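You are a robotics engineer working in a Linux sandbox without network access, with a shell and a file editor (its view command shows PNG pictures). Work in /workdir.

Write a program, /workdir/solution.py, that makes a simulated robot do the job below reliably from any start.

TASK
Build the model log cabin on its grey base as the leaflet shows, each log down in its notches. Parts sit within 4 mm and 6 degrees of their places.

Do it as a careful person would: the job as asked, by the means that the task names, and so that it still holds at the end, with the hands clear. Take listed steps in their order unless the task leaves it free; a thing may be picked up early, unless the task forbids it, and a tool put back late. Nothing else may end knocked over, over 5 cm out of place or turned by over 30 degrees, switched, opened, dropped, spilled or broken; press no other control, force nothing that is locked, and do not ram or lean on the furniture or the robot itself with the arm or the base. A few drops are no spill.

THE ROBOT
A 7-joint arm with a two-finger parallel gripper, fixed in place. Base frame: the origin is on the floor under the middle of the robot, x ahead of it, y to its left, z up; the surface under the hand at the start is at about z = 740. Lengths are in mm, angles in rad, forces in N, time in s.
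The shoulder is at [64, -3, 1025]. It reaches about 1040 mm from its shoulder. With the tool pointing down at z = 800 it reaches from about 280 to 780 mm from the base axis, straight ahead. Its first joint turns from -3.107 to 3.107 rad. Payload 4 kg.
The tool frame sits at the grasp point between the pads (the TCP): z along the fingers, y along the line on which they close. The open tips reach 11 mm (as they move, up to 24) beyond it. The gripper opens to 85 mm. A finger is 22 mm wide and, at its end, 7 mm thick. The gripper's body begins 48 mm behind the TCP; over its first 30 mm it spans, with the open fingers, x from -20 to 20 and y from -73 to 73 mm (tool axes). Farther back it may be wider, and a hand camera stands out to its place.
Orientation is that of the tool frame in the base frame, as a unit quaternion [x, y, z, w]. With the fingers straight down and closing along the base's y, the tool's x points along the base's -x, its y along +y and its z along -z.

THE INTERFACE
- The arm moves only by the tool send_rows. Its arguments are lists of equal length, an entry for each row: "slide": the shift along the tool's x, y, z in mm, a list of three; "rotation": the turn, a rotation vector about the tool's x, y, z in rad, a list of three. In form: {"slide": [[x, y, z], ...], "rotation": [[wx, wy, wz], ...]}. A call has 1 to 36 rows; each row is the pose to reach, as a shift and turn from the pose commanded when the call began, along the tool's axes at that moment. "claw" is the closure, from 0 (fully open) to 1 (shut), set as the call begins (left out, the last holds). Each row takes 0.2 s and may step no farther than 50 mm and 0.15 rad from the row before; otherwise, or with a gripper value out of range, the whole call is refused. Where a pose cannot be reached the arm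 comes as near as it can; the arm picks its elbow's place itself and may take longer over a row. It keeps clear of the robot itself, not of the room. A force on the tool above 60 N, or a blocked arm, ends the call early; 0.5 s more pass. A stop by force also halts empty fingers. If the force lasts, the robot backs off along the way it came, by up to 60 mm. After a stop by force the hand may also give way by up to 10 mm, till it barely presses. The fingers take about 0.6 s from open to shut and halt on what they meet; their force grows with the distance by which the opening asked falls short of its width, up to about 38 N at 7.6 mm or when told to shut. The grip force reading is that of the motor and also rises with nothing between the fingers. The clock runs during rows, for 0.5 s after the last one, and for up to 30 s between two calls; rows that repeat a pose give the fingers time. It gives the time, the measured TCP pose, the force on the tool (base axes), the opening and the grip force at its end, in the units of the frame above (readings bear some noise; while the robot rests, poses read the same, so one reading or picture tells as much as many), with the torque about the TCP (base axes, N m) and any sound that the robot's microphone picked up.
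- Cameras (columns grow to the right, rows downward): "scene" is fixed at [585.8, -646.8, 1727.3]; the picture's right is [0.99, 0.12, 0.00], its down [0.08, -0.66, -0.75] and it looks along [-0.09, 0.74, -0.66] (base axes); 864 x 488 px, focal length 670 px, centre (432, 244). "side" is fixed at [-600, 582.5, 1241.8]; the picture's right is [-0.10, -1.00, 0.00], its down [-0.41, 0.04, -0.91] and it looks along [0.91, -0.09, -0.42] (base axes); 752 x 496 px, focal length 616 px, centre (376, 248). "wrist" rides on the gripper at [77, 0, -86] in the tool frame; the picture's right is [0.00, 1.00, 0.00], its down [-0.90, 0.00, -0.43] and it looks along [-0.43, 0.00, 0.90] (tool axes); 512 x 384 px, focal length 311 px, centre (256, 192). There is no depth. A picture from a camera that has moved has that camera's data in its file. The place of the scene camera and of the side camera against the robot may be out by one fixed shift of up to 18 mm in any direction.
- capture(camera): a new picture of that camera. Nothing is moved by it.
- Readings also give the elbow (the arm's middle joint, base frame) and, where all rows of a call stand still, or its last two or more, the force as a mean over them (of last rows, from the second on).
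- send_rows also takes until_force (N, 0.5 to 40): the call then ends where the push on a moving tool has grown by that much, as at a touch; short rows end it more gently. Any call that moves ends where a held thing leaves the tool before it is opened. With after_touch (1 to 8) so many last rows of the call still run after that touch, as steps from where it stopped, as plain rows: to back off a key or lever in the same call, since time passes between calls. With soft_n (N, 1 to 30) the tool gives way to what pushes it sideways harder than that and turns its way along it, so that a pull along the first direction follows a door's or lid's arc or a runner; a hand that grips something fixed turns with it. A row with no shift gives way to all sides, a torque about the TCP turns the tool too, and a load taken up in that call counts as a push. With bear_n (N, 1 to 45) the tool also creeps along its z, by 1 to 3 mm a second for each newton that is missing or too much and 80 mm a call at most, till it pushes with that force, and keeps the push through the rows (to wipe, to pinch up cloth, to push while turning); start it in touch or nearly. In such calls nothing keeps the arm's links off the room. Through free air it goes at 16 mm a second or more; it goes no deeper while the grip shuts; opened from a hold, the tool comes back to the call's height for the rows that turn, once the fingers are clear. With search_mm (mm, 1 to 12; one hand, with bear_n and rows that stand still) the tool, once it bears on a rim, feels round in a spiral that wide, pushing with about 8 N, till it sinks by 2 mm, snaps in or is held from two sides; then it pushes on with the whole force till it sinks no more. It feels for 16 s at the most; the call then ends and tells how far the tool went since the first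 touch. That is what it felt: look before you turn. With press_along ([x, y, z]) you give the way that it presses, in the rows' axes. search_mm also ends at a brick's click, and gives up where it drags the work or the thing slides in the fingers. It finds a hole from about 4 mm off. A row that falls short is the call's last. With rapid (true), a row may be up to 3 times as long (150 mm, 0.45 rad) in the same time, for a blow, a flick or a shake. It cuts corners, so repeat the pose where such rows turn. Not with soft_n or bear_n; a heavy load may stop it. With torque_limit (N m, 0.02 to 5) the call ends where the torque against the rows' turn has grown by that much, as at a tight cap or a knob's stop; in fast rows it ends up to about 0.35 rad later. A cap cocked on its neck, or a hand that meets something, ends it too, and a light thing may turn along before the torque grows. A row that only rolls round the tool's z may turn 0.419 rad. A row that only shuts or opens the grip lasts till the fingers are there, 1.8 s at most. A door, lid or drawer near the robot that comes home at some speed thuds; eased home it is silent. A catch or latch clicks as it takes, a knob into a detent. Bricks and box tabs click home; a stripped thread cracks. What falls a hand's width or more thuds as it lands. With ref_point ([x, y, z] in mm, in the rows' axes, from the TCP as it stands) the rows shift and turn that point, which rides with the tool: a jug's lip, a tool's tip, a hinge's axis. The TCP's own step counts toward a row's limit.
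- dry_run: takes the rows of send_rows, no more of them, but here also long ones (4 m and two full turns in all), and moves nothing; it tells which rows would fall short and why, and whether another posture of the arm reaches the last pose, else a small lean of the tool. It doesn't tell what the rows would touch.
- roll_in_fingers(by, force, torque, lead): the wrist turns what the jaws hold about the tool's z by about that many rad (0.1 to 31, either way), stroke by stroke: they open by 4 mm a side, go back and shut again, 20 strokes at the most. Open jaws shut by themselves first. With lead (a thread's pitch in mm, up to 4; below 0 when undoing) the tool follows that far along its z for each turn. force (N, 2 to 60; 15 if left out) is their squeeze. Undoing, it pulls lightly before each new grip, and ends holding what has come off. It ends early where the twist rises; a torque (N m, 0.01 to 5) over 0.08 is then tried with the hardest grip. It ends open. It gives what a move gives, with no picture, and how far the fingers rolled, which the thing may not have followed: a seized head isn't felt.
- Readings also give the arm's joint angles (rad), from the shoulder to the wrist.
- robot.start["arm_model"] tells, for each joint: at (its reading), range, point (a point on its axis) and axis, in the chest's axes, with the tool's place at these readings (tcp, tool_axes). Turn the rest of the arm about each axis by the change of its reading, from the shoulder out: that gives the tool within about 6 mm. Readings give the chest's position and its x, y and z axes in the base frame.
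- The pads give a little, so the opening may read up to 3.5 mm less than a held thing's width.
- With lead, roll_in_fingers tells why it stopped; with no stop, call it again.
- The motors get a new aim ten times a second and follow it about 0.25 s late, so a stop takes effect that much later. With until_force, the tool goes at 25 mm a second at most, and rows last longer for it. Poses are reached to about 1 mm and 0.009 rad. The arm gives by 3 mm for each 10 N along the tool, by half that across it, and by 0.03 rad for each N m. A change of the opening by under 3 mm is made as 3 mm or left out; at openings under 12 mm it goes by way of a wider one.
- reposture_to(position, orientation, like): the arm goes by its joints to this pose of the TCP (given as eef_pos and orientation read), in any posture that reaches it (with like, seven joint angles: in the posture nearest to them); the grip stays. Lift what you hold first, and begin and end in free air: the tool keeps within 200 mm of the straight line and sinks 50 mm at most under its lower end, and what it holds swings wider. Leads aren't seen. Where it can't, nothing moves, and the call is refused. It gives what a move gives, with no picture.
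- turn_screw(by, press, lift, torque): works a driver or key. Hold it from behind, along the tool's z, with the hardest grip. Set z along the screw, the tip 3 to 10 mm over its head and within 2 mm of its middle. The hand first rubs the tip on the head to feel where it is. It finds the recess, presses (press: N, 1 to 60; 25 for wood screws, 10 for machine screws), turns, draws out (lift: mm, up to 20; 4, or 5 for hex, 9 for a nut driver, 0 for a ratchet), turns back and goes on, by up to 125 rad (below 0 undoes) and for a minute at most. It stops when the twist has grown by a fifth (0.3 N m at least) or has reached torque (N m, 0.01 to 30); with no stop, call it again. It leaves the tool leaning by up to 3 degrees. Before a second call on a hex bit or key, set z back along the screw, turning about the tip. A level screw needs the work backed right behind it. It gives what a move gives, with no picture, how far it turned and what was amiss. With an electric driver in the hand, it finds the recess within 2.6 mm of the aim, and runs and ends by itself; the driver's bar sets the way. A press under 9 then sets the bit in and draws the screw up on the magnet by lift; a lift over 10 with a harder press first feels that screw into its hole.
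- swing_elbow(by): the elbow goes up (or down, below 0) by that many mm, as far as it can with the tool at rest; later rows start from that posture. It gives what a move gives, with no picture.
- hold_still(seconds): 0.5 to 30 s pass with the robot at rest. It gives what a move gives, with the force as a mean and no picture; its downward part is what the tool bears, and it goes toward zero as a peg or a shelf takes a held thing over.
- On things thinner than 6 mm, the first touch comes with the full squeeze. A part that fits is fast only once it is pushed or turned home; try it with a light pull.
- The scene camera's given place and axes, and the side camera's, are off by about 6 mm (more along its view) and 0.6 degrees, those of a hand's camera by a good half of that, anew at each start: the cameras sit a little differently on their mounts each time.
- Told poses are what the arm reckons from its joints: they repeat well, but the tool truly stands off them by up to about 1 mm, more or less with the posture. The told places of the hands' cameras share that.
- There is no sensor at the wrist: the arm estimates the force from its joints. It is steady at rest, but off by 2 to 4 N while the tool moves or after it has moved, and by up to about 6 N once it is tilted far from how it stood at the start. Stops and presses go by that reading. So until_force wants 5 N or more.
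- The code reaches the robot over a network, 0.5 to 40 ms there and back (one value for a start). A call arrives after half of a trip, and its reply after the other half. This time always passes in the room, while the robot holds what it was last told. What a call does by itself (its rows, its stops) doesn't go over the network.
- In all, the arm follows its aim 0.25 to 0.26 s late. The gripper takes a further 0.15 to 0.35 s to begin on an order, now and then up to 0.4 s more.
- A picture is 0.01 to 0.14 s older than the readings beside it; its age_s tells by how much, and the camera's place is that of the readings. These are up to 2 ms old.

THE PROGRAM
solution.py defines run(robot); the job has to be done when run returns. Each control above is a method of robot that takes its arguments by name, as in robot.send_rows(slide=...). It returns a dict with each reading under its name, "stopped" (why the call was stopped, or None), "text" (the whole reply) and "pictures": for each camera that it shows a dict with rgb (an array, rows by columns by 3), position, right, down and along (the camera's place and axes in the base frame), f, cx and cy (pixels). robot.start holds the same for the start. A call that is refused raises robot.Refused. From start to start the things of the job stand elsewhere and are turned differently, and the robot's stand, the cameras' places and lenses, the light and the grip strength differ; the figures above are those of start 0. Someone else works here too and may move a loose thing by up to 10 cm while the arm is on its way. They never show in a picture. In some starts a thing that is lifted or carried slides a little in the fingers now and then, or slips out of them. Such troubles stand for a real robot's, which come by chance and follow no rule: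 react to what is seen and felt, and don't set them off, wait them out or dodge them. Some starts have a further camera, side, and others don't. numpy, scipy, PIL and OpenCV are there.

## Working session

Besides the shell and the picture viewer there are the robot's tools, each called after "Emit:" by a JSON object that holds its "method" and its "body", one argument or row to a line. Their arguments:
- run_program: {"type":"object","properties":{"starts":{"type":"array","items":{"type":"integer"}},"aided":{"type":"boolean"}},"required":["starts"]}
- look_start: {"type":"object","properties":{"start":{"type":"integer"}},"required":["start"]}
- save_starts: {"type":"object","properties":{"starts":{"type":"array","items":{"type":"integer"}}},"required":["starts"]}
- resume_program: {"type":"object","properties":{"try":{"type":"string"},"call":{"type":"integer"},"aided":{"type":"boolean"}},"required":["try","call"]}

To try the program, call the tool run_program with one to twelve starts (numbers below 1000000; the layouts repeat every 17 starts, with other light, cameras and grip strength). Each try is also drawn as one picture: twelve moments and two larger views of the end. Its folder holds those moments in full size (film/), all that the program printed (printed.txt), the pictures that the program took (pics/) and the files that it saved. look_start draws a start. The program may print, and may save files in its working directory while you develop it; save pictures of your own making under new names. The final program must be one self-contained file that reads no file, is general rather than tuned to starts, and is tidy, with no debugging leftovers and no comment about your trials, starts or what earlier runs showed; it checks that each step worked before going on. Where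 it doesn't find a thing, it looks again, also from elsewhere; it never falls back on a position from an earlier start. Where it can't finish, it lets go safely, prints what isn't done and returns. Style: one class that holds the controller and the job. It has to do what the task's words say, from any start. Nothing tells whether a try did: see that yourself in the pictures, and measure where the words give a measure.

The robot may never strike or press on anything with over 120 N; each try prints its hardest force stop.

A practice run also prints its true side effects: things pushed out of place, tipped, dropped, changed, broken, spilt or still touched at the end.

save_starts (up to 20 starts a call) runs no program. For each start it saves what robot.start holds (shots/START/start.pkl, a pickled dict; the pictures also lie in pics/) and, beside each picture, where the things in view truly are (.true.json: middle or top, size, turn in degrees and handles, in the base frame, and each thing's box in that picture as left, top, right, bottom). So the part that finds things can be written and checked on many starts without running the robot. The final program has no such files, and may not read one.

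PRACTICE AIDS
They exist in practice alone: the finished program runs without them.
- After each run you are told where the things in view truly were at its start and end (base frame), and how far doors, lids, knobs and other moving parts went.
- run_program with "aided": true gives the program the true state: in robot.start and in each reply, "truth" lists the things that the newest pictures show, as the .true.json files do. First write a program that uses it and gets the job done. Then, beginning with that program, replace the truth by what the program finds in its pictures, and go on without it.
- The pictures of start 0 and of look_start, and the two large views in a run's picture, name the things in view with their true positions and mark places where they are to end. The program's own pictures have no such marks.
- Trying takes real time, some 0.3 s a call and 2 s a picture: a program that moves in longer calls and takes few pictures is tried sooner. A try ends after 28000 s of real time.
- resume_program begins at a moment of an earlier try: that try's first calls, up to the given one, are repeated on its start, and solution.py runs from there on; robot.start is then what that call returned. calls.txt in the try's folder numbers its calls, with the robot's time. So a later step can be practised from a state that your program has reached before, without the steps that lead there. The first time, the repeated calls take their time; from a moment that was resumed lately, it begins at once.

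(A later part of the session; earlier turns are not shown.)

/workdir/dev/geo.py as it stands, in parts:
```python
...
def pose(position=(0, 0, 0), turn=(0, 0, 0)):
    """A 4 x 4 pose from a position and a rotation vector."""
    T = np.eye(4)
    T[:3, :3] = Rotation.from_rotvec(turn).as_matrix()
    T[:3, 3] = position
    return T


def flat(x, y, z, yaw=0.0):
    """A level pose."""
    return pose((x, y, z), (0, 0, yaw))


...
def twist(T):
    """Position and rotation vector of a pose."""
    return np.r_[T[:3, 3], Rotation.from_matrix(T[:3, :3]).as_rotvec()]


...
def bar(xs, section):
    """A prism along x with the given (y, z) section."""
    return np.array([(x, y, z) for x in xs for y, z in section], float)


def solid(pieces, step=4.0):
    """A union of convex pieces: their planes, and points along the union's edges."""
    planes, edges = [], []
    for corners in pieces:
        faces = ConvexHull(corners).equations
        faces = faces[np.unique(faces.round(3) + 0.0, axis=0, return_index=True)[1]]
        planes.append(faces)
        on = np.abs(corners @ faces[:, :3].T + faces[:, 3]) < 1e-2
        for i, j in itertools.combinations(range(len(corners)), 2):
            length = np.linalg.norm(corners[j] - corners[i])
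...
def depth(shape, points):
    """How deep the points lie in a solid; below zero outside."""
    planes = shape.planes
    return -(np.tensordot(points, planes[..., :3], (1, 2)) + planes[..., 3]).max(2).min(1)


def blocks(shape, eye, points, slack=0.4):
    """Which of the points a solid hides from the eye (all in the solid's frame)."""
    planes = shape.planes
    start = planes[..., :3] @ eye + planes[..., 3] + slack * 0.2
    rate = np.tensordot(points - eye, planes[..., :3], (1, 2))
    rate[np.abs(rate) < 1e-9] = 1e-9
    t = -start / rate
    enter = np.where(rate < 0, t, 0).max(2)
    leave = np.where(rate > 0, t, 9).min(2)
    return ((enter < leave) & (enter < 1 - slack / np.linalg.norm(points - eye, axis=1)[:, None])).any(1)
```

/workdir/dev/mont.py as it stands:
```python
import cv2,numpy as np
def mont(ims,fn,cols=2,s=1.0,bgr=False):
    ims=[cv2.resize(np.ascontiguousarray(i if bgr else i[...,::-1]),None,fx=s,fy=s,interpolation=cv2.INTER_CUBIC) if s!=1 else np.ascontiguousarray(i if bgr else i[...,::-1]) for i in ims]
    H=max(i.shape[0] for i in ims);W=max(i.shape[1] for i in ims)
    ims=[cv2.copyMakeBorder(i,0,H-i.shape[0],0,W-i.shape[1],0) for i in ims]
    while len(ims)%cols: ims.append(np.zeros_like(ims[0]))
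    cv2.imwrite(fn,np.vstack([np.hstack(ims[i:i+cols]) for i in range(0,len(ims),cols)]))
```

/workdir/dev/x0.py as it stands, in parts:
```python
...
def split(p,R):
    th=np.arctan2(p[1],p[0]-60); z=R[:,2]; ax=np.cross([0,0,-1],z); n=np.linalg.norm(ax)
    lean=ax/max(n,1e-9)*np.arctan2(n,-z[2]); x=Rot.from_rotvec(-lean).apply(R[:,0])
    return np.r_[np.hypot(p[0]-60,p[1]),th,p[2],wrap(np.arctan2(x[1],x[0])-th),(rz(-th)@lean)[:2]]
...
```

View /workdir/tmp/a.png

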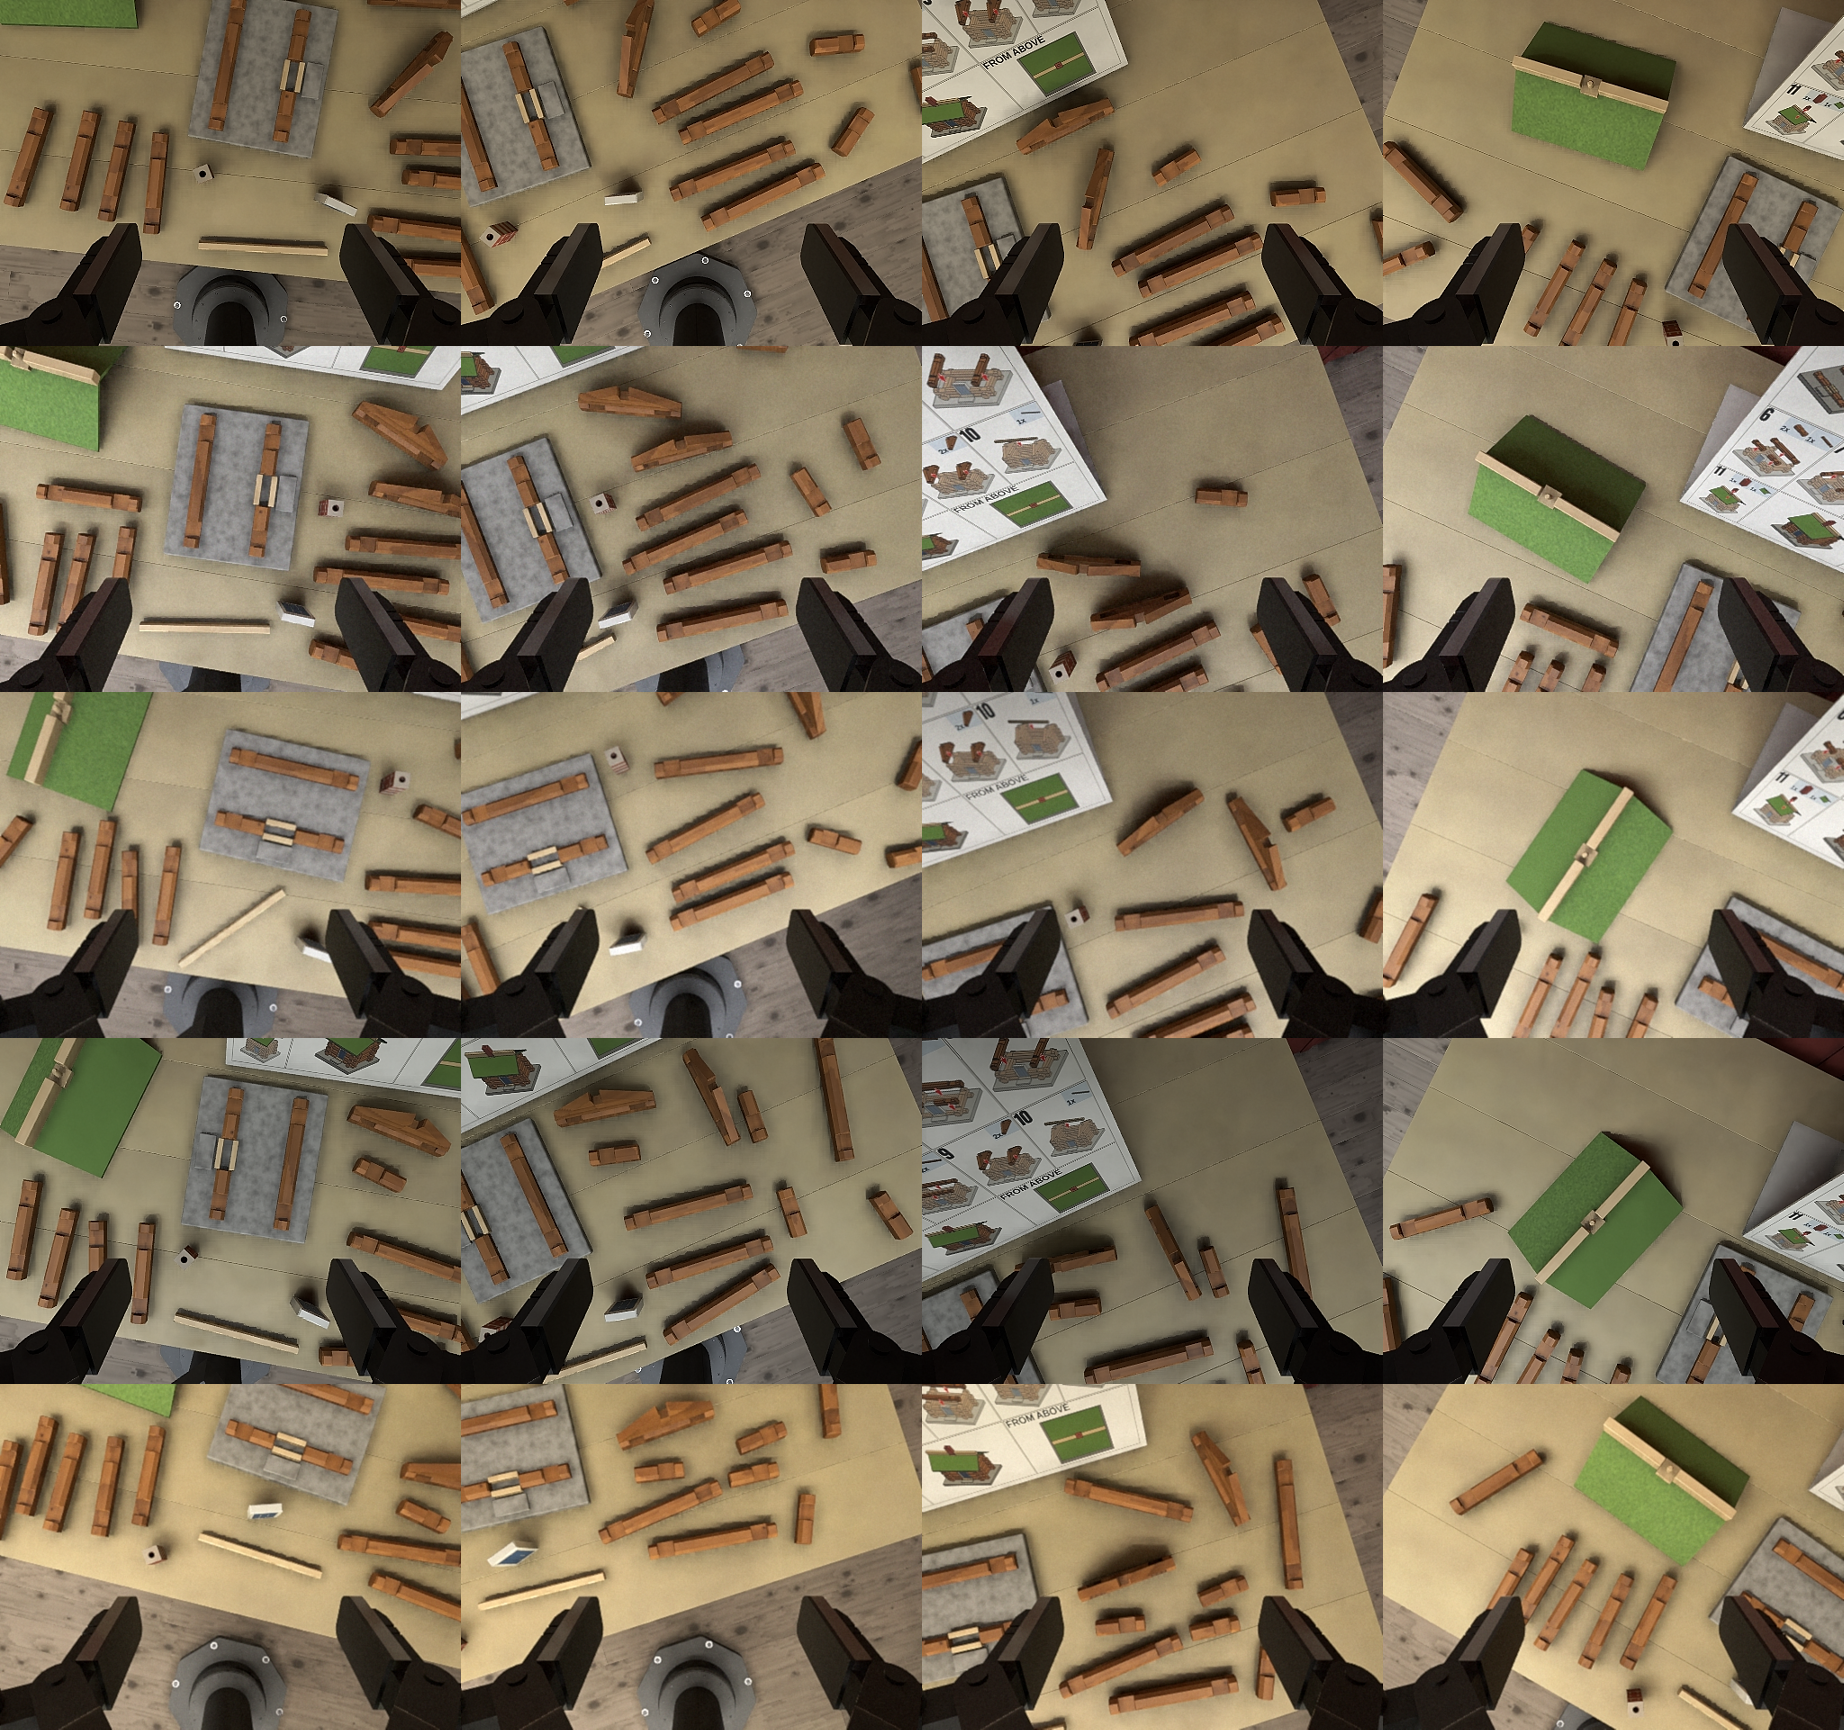

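```bash
cd /workdir && cat dev/m4.py | head -20; python - <<'E'
import pickle,numpy as np,json
for k in (0,1,5,16):
    s=pickle.load(open(f'shots/{k}/start.pkl','rb'))
    if k==0: print(s.keys()); print(s['arm_model']); print(s['text'][:700])
    print(k,s['chest position'],s['eef_pos'],s['arm_model']['joints'][1] if 'joints' in s['arm_model'] else '')
E
cat runs/005_start7/calls.txt | head -8
```

```text
from meas import *
S=pickle.load(open('/workdir/runs/003_start1/shots.pkl','rb'))
V=[mkview(s[1],s[4]) for s in S[:37]]
F=(50,50,0,0,0,.3)
base=[box((-112,112),(-100,88),(0,14))]
base+=sh(log(-96,96,(-70,70),half=1),48,14)+sh(log(-96,-23.5,(-70,),half=1),-48,14)+sh(log(23.5,96,(70,),half=1),-48,14)
base+=[box((-22,22),(-48+s*7,-48+s*15),(14,23)) for s in (1,-1)]
base+=[box((-26,26),(-94,-68),(14,19))]
B=[Record(shape=solid(base),T=flat(492,355,740,np.radians(-39))@flat(0,6,0),sig=F)]
LL=solid(log(-96,96,(-70,70))); CL=solid(log(-74,74,(-48,48)))
for x,y,a in [(544,-34,-52),(546,51,-45),(595,87,-43)]: B.append(Record(shape=LL,T=flat(x,y,751,np.radians(a)),sig=F))
for x,y,a in [(230,354,67),(176,417,51)]: B.append(Record(shape=CL,T=flat(x,y,751,np.radians(a)),sig=F))
cal=pose((-.2,2,-7.6))
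for k in range(3): cal,out=fit(V,B,cal,Rs=(8,6,4,3,3,3),calsig=(30,30,30,.1,.1,.1))
print(twist(cal)[:3],np.degrees(twist(cal)[3:]))
for x in B: print(x.T[:3,3],np.degrees(yaw_of(x.T)))
print(apply(B[0].T,(0,-6,0)))
report(B,0,out,minn=14); report(B,1,out,minn=6);report(B,4,out,minn=6)
pickle.dump((cal,[v.own for v in V],[x.T for x in B]),open('cal1.pkl','wb'))
mont([draw(V[i],i,out,3)[100:800] for i in (8,9)],'/workdir/tmp/a.png',1,1)
dict_keys(['stopped', 'text', 't', 'eef_pos', 'orientation', 'ft_force', 'ft_torque', 'opening', 'gripper_force', 'joint angles', 'elbow', 'chest position', 'chest axes', 'pictures', 'arm_model'])
{'at': [0.95836, 0.31433, -0.01484, 1.62438, 0.00593, 1.2034, 2.16683], 'range': [[-3.05433, 3.05433], [-2.19911, 2.19911], [-3.05433, 3.05433], [0.03491, 2.53073], [-3.05433, 3.05433], [-2.04204, 2.04204], [-3.05433, 3.05433]], 'point': [[60.0, 0.0, -128.4], [64.4, -3.1, 0.0], [107.0, 46.5, 200.1], [139.2, 103.3, 400.2], [243.2, 267.8, 325.2], [298.5, 349.6, 287.1], [298.5, 349.6, 119.7]], 'axis': [[0.0, 0.0, 1.0], [-0.8182, 0.5749, 0.0], [-0.1778, -0.253, -0.951], [-0.8262, 0.5633, 0.0046], [-0.5242, -0.7719, 0.3597], [-0.8274, 0.5615, -0.0009], [-0.0005, 0.001, 1.0]], 'slides': [False, False, False, False, False, False, False], 'tcp': [298.5, 349.4, -22.4], 'tool_axes': [[-1.0, 0.0002, -0.0005], [0.0002, 1.0, -0.001], [0.0005, -0.001, -1.0]]}
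t: 0.0
eef_pos: [298.6, 349.3, 1002.3]
orientation: [0.0, 1.0, -0.001, 0.0]
ft_force: [0.0, 0.0, 0.0]
ft_torque: [0.0, 0.0, 0.0]
opening: 85.0
gripper_force: 0.0
joint angles: [0.958, 0.314, -0.016, 1.625, 0.005, 1.204, 2.168]
elbow: [138.9, 103.0, 1424.9]
chest position: [0.1, -0.1, 1024.7]
chest axes: [[1.0, -0.0002, 0.0], [0.0002, 1.0, 0.0], [0.0, 0.0, 1.0]]
0 [0.1, -0.1, 1024.7] [298.6, 349.3, 1002.3] 
1 [-0.1, 0.1, 1024.9] [440.9, 301.6, 1053.4] 
5 [-0.1, -0.0, 1024.7] [136.7, 439.1, 993.9] 
16 [-0.1, -0.1, 1024.9] [272.5, 370.5, 1044.3] 
1 1.0 s send_rows
2 5.3 s send_rows
3 7.0 s send_rows
4 7.0 s capture
5 8.5 s send_rows
6 8.5 s capture
7 10.1 s send_rows
8 10.1 s capture
```

```bash
mkdir -p /workdir/src && cd /workdir && cat > src/a_geo.py <<'E'
"""Builds the model log cabin on its base, step by step as the leaflet shows.

Every part is a union of convex pieces. The wrist camera finds a part by its colour in plan views
of the table and then fits its edges. The same models serve to choose grasps that keep clear.
Lengths are in mm and angles in rad.
"""
import itertools
from functools import lru_cache
from types import SimpleNamespace as Record

import cv2
import numpy as np
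from scipy.spatial import ConvexHull
from scipy.spatial.transform import Rotation

PI = np.pi


# ---------------------------------------------------------------- geometry

def pose(position=(0, 0, 0), turn=(0, 0, 0)):
    """A 4 x 4 pose from a position and a rotation vector."""
    T = np.eye(4)
    T[:3, :3] = cv2.Rodrigues(np.array(turn, float))[0]
    T[:3, 3] = position
    return T


def flat(x, y, z, yaw=0.0):
    """A level pose."""
    return pose((x, y, z), (0, 0, yaw))


def turned(x=0.0, y=0.0, z=0.0):
    return pose(turn=(x, y, z))


def apply(T, points):
    return np.asarray(points) @ T[:3, :3].T + T[:3, 3]


def inv(T):
    return np.linalg.inv(T)


def norm(v, axis=-1):
    return np.linalg.norm(v, axis=axis)


def twist(T):
    """Position and rotation vector of a pose."""
    return np.r_[T[:3, 3], Rotation.from_matrix(T[:3, :3]).as_rotvec()]


def untwist(change):
    return pose(change[:3], change[3:])


def apart(A, B):
    """Distance and angle between two poses."""
    change = twist(inv(A) @ B)
    return norm(change[:3]), norm(change[3:])


def yaw_of(T):
    return np.arctan2(T[1, 0], T[0, 0])


def wrap(angle, period=2 * PI):
    return (angle + period / 2) % period - period / 2


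def box(xs, ys, zs):
    return np.array(list(itertools.product(xs, ys, zs)), float)


def bar(xs, section):
    """A prism along x with the given (y, z) section."""
    return np.array([(x, y, z) for x in xs for y, z in section], float)


def solid(pieces, step=4.0):
    """A union of convex pieces: their planes, and points along the union's edges."""
    planes, edges = [], []
    for corners in pieces:
        faces = ConvexHull(corners).equations
        faces = faces[np.unique(faces.round(3) + 0.0, axis=0, return_index=True)[1]]
        planes.append(faces)
        on = np.abs(corners @ faces[:, :3].T + faces[:, 3]) < 1e-2
        for i, j in itertools.combinations(range(len(corners)), 2):
            length = norm(corners[j] - corners[i])
            if (on[i] & on[j]).sum() >= 2 and length > 2.5:
                n = max(2, round(length / step))
                along = (corners[j] - corners[i]) / length
                edges += [np.r_[corners[i] + along * length * (k + 0.5) / n, along] for k in range(n)]
    most = max(map(len, planes))
    shape = Record(pieces=pieces, corners=np.vstack(pieces),
                   planes=np.array([np.resize(p, (most, 4)) for p in planes]).swapaxes(0, 1))
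    shape.radius = norm(shape.corners).max()
    edges = np.array(edges)
    edges = edges[np.unique(edges[:, :3].round(1), axis=0, return_index=True)[1]]
    points, along = edges[:, :3], edges[:, 3:]

    # An edge between two pieces that lie flush is none; of the others, keep the faces on both sides.
    u = np.cross(along, (0.31, 0.57, 0.76))
    u /= norm(u)[:, None]
    turn = np.linspace(0, 2 * PI, 72, endpoint=False)[:, None]
    ring = u[:, None] * np.cos(turn) + np.cross(along, u)[:, None] * np.sin(turn)
    inside = depth(shape, points[:, None] + 0.2 * ring) > -1e-6
    count = inside.sum(1)
    real = (np.abs(count - 36) > 3) & (count < 70) & (count > 0)
    rows = np.arange(len(points))
    sides = np.stack([ring[rows, (inside & ~np.roll(inside, k, 1)).argmax(1)] for k in (1, -1)], 1)
    reach = np.arange(0.5, 6.1, 0.5)
    level = depth(shape, points[:, None, None] + sides[:, :, None] * reach[:, None])
    width = 0.5 + 0.5 * np.cumprod(np.abs(level) < 0.1 + 0.09 * reach, axis=2).sum(2)
    shape.points, shape.along, shape.sides = points[real], along[real], (sides * width[..., None])[real]
    shape.wire = np.vstack([shape.points, np.unique(shape.corners, axis=0)])
    return shape


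def depth(shape, points):
    """How deep the points lie in a solid; below zero outside."""
    heights = shape.planes[..., :3] @ points.reshape(-1, 3).T + shape.planes[..., 3:]
    return -heights.max(0).min(0).reshape(points.shape[:-1])


def hidden(shape, eye, points, slack=0.4):
    """Which of the points a solid hides from the eye (all in the solid's frame)."""
    start = (shape.planes[..., :3] @ eye + shape.planes[..., 3] + slack * 0.2)[..., None]
    rate = shape.planes[..., :3] @ (points - eye).T
    rate[np.abs(rate) < 1e-9] = 1e-9
    t = -start / rate
    enter = np.where(rate < 0, t, 0).max(0)
    leave = np.where(rate > 0, t, 9).min(0)
    return ((enter < leave) & (enter < 1 - slack / norm(points - eye))).any(0)


def gap(shape, T, things, most=20.0):
    """The least distance from a solid at T to the things, up to `most`; below zero where they overlap."""
    for thing in things:
        A = inv(thing.T) @ T
        if norm(A[:3, 3]) < shape.radius + thing.shape.radius + most:
            for body, points in ((thing.shape, apply(A, shape.wire)), (shape, apply(inv(A), thing.shape.wire))):
                near = ((points > body.corners.min(0) - most) & (points < body.corners.max(0) + most)).all(1)
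                if near.any():
                    most = min(most, max(-depth(body, points[near]).max(), 0) if most <= 0 else
                               -depth(body, points[near]).max())
                if most < 0:
                    return most
    return most
E
cat > src/b_parts.py <<'E'


# ---------------------------------------------------------------- the kit

BROWN, GREEN, NEUTRAL, PLAIN, PALE = range(5)


def chamfered(y, z, cut):
    """A rectangular section with its corners cut off."""
    return [(s * a, t * b) for a, b in ((y, z - cut), (y - cut, z)) for s in (1, -1) for t in (1, -1)]


def log(start, end, notches, half=False):
    """The pieces of a log along x, notched from above and below."""
    xs = [start] + [x + s * 12.5 for x in notches for s in (-1, 1)] + [end]
    sections = [chamfered(11, 11, 4.8), list(itertools.product((-11, 11), (-5.5, 5.5)))]
    if half:
        sections = [[p for p in section if p[1] > 0] + [(11, 0), (-11, 0)] for section in sections]
    return [bar(xs[i:i + 2], sections[i % 2]) for i in range(len(xs) - 1)]


def base_pieces():
    pieces = [box((-111.7, 111.7), (-99.7, 87.7), (0, 13.8)), box((-26, 26), (-92, -68), (13.8, 19))]
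    for y, sill in ((48, (-96, 96, (-70, 70))), (-48, (-96, -23.5, (-70,))), (-48, (23.5, 96, (70,)))):
        pieces += [piece + (0, y, 14) for piece in log(*sill, half=True)]
    return pieces + [box((-22, 22), (-48 + s * 7, -48 + s * 15), (13.8, 22.7)) for s in (1, -1)]


def gable_pieces():
    slopes = [np.array([(s * x, y, z) for x, z in ((74, 11), (7, 11), (7, 50)) for y in (-7, 7)], float)
              for s in (1, -1)]
    return log(-74, 74, (-48, 48)) + slopes + [box((-7, 7), (-7, 7), (11, 37))]


def roof_pieces():
    slopes = [bar((-104, 104), [(0, 49), (0, 54), (s * 85.5, 0), (s * 85.5, 4.6)]) for s in (1, -1)]
    ridge = [box((s * 12.5, s * 104), (-7, 7), (50, 68)) for s in (1, -1)]
    return slopes + ridge + [box((-12.2, 12.2), (-12.2, 12.2), (49, 55.7)), bar((-3, 3), [(-3, 55), (3, 55), (-3, 67), (3, 67)])]


def door_pieces():
    return [np.vstack([box((-22, 22), (-4.5, 4.5), (-25.5, 25.5)), box((-20.5, 20.5), (-6, 6), (-25.5, 25.5)),
                       box((-20.5, 20.5), (-4.5, 4.5), (-27, 27))])]


def leaflet_pieces():
    return [bar((-210, 210), [(0, 0), (3, 0), (134, 271), (137, 271)])]


HALF_TURN = [turned(), turned(z=PI)]
OVER = [A @ B for A in HALF_TURN for B in (turned(), turned(PI))]
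KINDS = {
    'base': Record(pieces=base_pieces(), count=1, colour=NEUTRAL, alike=[turned()]),
    'leaflet': Record(pieces=leaflet_pieces(), count=1, colour=NEUTRAL, alike=[turned()]),
    'roof': Record(pieces=roof_pieces(), count=1, colour=GREEN, alike=HALF_TURN),
    'gable': Record(pieces=gable_pieces(), count=2, colour=BROWN, alike=HALF_TURN),
    'long log': Record(pieces=log(-96, 96, (-70, 70)), count=4, colour=BROWN, alike=OVER),
    'cross log': Record(pieces=log(-74, 74, (-48, 48)), count=6, colour=BROWN, alike=OVER),
    'short log': Record(pieces=log(-36.5, 36.5, (10.5,)), count=4, colour=BROWN, alike=[turned(), turned(PI)]),
    'beam': Record(pieces=[bar((-96, 96), chamfered(6, 6, 1.7))], count=1, colour=PALE,
                   alike=[A @ turned(k * PI / 2) for A in HALF_TURN for k in range(4)]),
    'door': Record(pieces=door_pieces(), count=1, colour=NEUTRAL, alike=OVER),
    'chimney': Record(pieces=[box((-10.5, 10.5), (-10.5, 10.5), (-20, 20))], count=1, colour=NEUTRAL,
                      alike=[turned(z=k * PI / 2) for k in range(4)]),
}


@lru_cache(maxsize=None)
def shape_of(kind):
    return solid(KINDS[kind].pieces, 12.0 if kind == 'leaflet' else 4.0)


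def thing(kind, T):
    return Record(kind=kind, shape=shape_of(kind), T=T)


def resting(kind, T, level):
    """The pose T, raised or lowered till the part touches the level."""
    return flat(0, 0, level - apply(T, shape_of(kind).corners)[:, 2].min()) @ T


# ---------------------------------------------------------------- the hand

MOUNT = pose((76.8, 0, -86.1), (0, -0.4448, 0)) @ turned(z=PI / 2)


def finger_tip(opening):
    """How far the finger tips reach beyond the TCP."""
    return np.sqrt(57.5 ** 2 - (opening / 2 - 5.5) ** 2) - 34


@lru_cache(maxsize=None)
def hand_shape(opening, grow=0.0):
    tip, pieces = finger_tip(opening), []
    for s in (1, -1):
        def level(x, out, z):
            return box((-x - grow, x + grow), (s * (opening / 2 - grow), s * (opening / 2 + out + grow)), (z,))
        pieces += [np.vstack([level(11, 7, tip + grow), level(11, 7, tip - 14)]),
                   np.vstack([level(11, 7, tip - 14), level(14, 22, tip - 37)]),
                   np.vstack([level(17, 36, tip - 37), box((-20, 20), (s * 10, s * 73), (-70,))])]
    pieces += [box((-20, 20), (-25, 25), (-48, -70)), box((-20, 20), (-73, 73), (-70, -100))]
    if not grow:
        pieces += [box((-60, 97), (-45, 45), (-84, -170)), box((-45, 45), (-45, 45), (-170, -330))]
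    return solid(pieces, 8.0)
E
cat > src/c_vision.py <<'E'


# ---------------------------------------------------------------- pictures

def make_view(picture, opening, lens):
    """A wrist picture as brightness and two tints, with the poses of the camera and the tool."""
    axes = np.column_stack([picture['right'], picture['down'], picture['along']])
    told = pose(picture['position'], Rotation.from_matrix(axes).as_rotvec())
    tones = np.log(cv2.GaussianBlur(np.asarray(picture['rgb'], np.float32), (0, 0), 0.6) + 10)
    red, green, blue = cv2.split(tones)
    view = Record(told=told, eye=told @ lens, f=picture['f'],
                  centre=np.array([picture['cx'], picture['cy']]) - 0.5,
                  image=cv2.merge([(red + green + blue) / 3, 2.5 * (red - green), 1.5 * (green - blue)]),
                  hand=Record(shape=hand_shape(round(opening), 2.0), T=told @ inv(MOUNT)))
    view.open = np.ones(red.shape, np.uint8)
    for piece in view.hand.shape.pieces[:6]:
        outline = project(view, apply(inv(MOUNT @ lens), piece))
        cv2.fillConvexPoly(view.open, cv2.convexHull(outline.astype(np.int32)), 0)
    return view


def project(view, points):
    """Pixels of points that are given in the camera's frame."""
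    return view.f * points[..., :2] / np.maximum(points[..., 2:], 1.0) + view.centre


def ramp(x, low, high):
    return np.clip((x - low) / (high - low), 0, 1)


def table_tint(views):
    """The commonest yellowish tint in the pictures."""
    tints = np.vstack([view.image[::4, ::4, 1:][view.open[::4, ::4] > 0] for view in views])
    tints = tints[tints[:, 1] > np.percentile(tints[:, 1], 50)]
    tint = np.median(tints, axis=0)
    for width in (0.3, 0.2, 0.1, 0.1):
        tint = tints[norm(tints - tint) < width].mean(0)
    return tint


def colours(view, tint):
    """For each pixel, how much it is of each colour; the last layer tells where the hand leaves the view open."""
    light, red, yellow = cv2.split(cv2.GaussianBlur(view.image, (0, 0), 0.8))
    red, yellow = red - tint[0], yellow - tint[1]
    brown = ramp(red, 0.25, 0.55) * ramp(yellow, -0.45, -0.25)
    green = ramp(-red, 0.25, 0.55) * ramp(yellow, -0.3, -0.1)
    neutral = ramp(-yellow, 0.15, 0.35) * ramp(-red, -0.7, -0.4)
    plain = ramp(-np.abs(red - 0.05), -0.35, -0.2) * ramp(yellow, -0.35, -0.2) * view.open
    around = cv2.blur(light * plain, (35, 35)) / (cv2.blur(plain, (35, 35)) + 1e-3)
    pale = plain * ramp(light - around, 0.0, 0.15)
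    return np.dstack([brown, green, neutral, plain, pale, np.ones_like(light)]).astype(np.float32) * view.open[..., None]


def plan_view(views, grid, height):
    """The colours that the views show, on average, on a level plane."""
    plane = np.array([[grid.step, 0, grid.corner[0]], [0, grid.step, grid.corner[1]], [0, 0, height], [0, 0, 1]])
    total = 0
    for view in views:
        optics = np.array([[view.f, 0, view.centre[0]], [0, view.f, view.centre[1]], [0, 0, 1]])
        total = total + cv2.warpPerspective(view.colours, optics @ inv(view.eye)[:3] @ plane, grid.size,
                                            flags=cv2.INTER_LINEAR | cv2.WARP_INVERSE_MAP)
    return total[..., :-1] / np.maximum(total[..., -1:], 0.5)


def probes(kind, rest):
    """Points (x, y, z, colour, weight) that tell a part at rest by its colour, on it and round it."""
    shape, colour = shape_of(kind), KINDS[kind].colour
    if kind == 'leaflet':
        groups = [(box(np.arange(-200, 201, 25), [y], [2 * y]), colour, 1 / 3) for y in (10, 20, 30)]
        groups += [(box([s * 225], (10,), (20,)), colour, -0.2) for s in (1, -1)]
        groups += [(box(np.arange(-200, 201, 25), (-10,), (0,)), colour, -0.6)]
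    else:
        low, high = (f(apply(rest, shape.corners), axis=0) for f in (np.min, np.max))
        inset = np.minimum(4, (high - low) / 3)
        xs, ys = (np.linspace(low[i] + inset[i], high[i] - inset[i], int(np.clip((high - low)[i] / 8, 3, 9)))
                  for i in (0, 1))
        columns = box(xs, ys, np.arange(high[2], 0, -1.0) - 0.5).reshape(len(xs) * len(ys), -1, 3)
        inside = depth(shape, apply(inv(rest), columns)) > 0
        tops = columns[np.arange(len(columns)), inside.argmax(1)][inside.any(1)]
        z = [tops[:, 2].min()]
        groups = [(tops, colour, 1.0)]
        for i, s in itertools.product((0, 1), (0, 1)):
            out = [(low[i] - 4, high[i] + 4)[s]]
            groups.append((box(xs, out, z) if i else box(out, ys, z), colour, -0.3))
    return np.vstack([np.c_[points, np.full((len(points), 2), (c, w / len(points)))] for points, c, w in groups])


def candidates(kind, rest, layers, grid, most):
    """The poses at which the colours in the plan views suit a part best, each with its score."""
    points = probes(kind, rest)
    size = np.ptp(points[:, :2], axis=0)
    stride = int(np.clip(size.min() / 30, 1, 4))
    levels = (points[:, 2] / grid.rise).round().astype(int)
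    maps = [layers(level)[..., int(colour)] for level, colour in zip(levels, points[:, 3])]
    seeds = np.argwhere(cv2.blur(maps[np.argmin(np.where(points[:, 4] > 0, norm(points[:, :2]), 1e9))],
                                 (stride * 2 - 1,) * 2)[::stride, ::stride] > 0.3)[:, ::-1] * stride
    ...
E
python - <<'E'
import sys; sys.path.insert(0,'/workdir/dev')
exec(open('/workdir/src/a_geo.py').read()); exec(open('/workdir/src/b_parts.py').read()); exec(open('/workdir/src/c_vision.py').read())
import pickle,time
from mont import mont
print(MOUNT.round(4))
ims=[]
for k in (3,13,14,16):
    S=pickle.load(open(f'/workdir/runs/005_start{k}/shots.pkl','rb'))
    t=time.time(); V=[make_view(s[1],s[4],np.eye(4)) for s in S]; tint=table_tint(V)
    for v in V: v.colours=colours(v,tint)
    t1=time.time()
    g=Record(corner=(-200,-800),step=2.,size=(650,900))
    M=plan_view(V,g,755); print(k,tint,t1-t,time.time()-t1)
    im=M[...,0:1]*[200,80,0]+M[...,1:2]*[0,200,0]+M[...,2:3]*[60,60,255]+M[...,3:4]*[70,70,70]+M[...,4:5]*[180,180,0]
    ims.append(np.clip(im,0,255).astype(np.uint8).transpose(1,0,2)[::-1,::-1])
mont(ims,'/workdir/tmp/a.png',2,1)
E
```

```text
[[  0.      -0.9027  -0.4303  76.8   ]
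 [  1.       0.       0.       0.    ]
 [  0.      -0.4303   0.9027 -86.1   ]
 [  0.       0.       0.       1.    ]]
3 [0.31860098 0.47212788] 0.31284308433532715 0.21474909782409668
13 [0.22212006 0.3211828 ] 0.21309494972229004 0.17292332649230957
14 [0.17227934 0.3273594 ] 0.18721747398376465 0.15649008750915527
16 [0.3391354 0.4830419] 0.15565156936645508 0.12711215019226074
```

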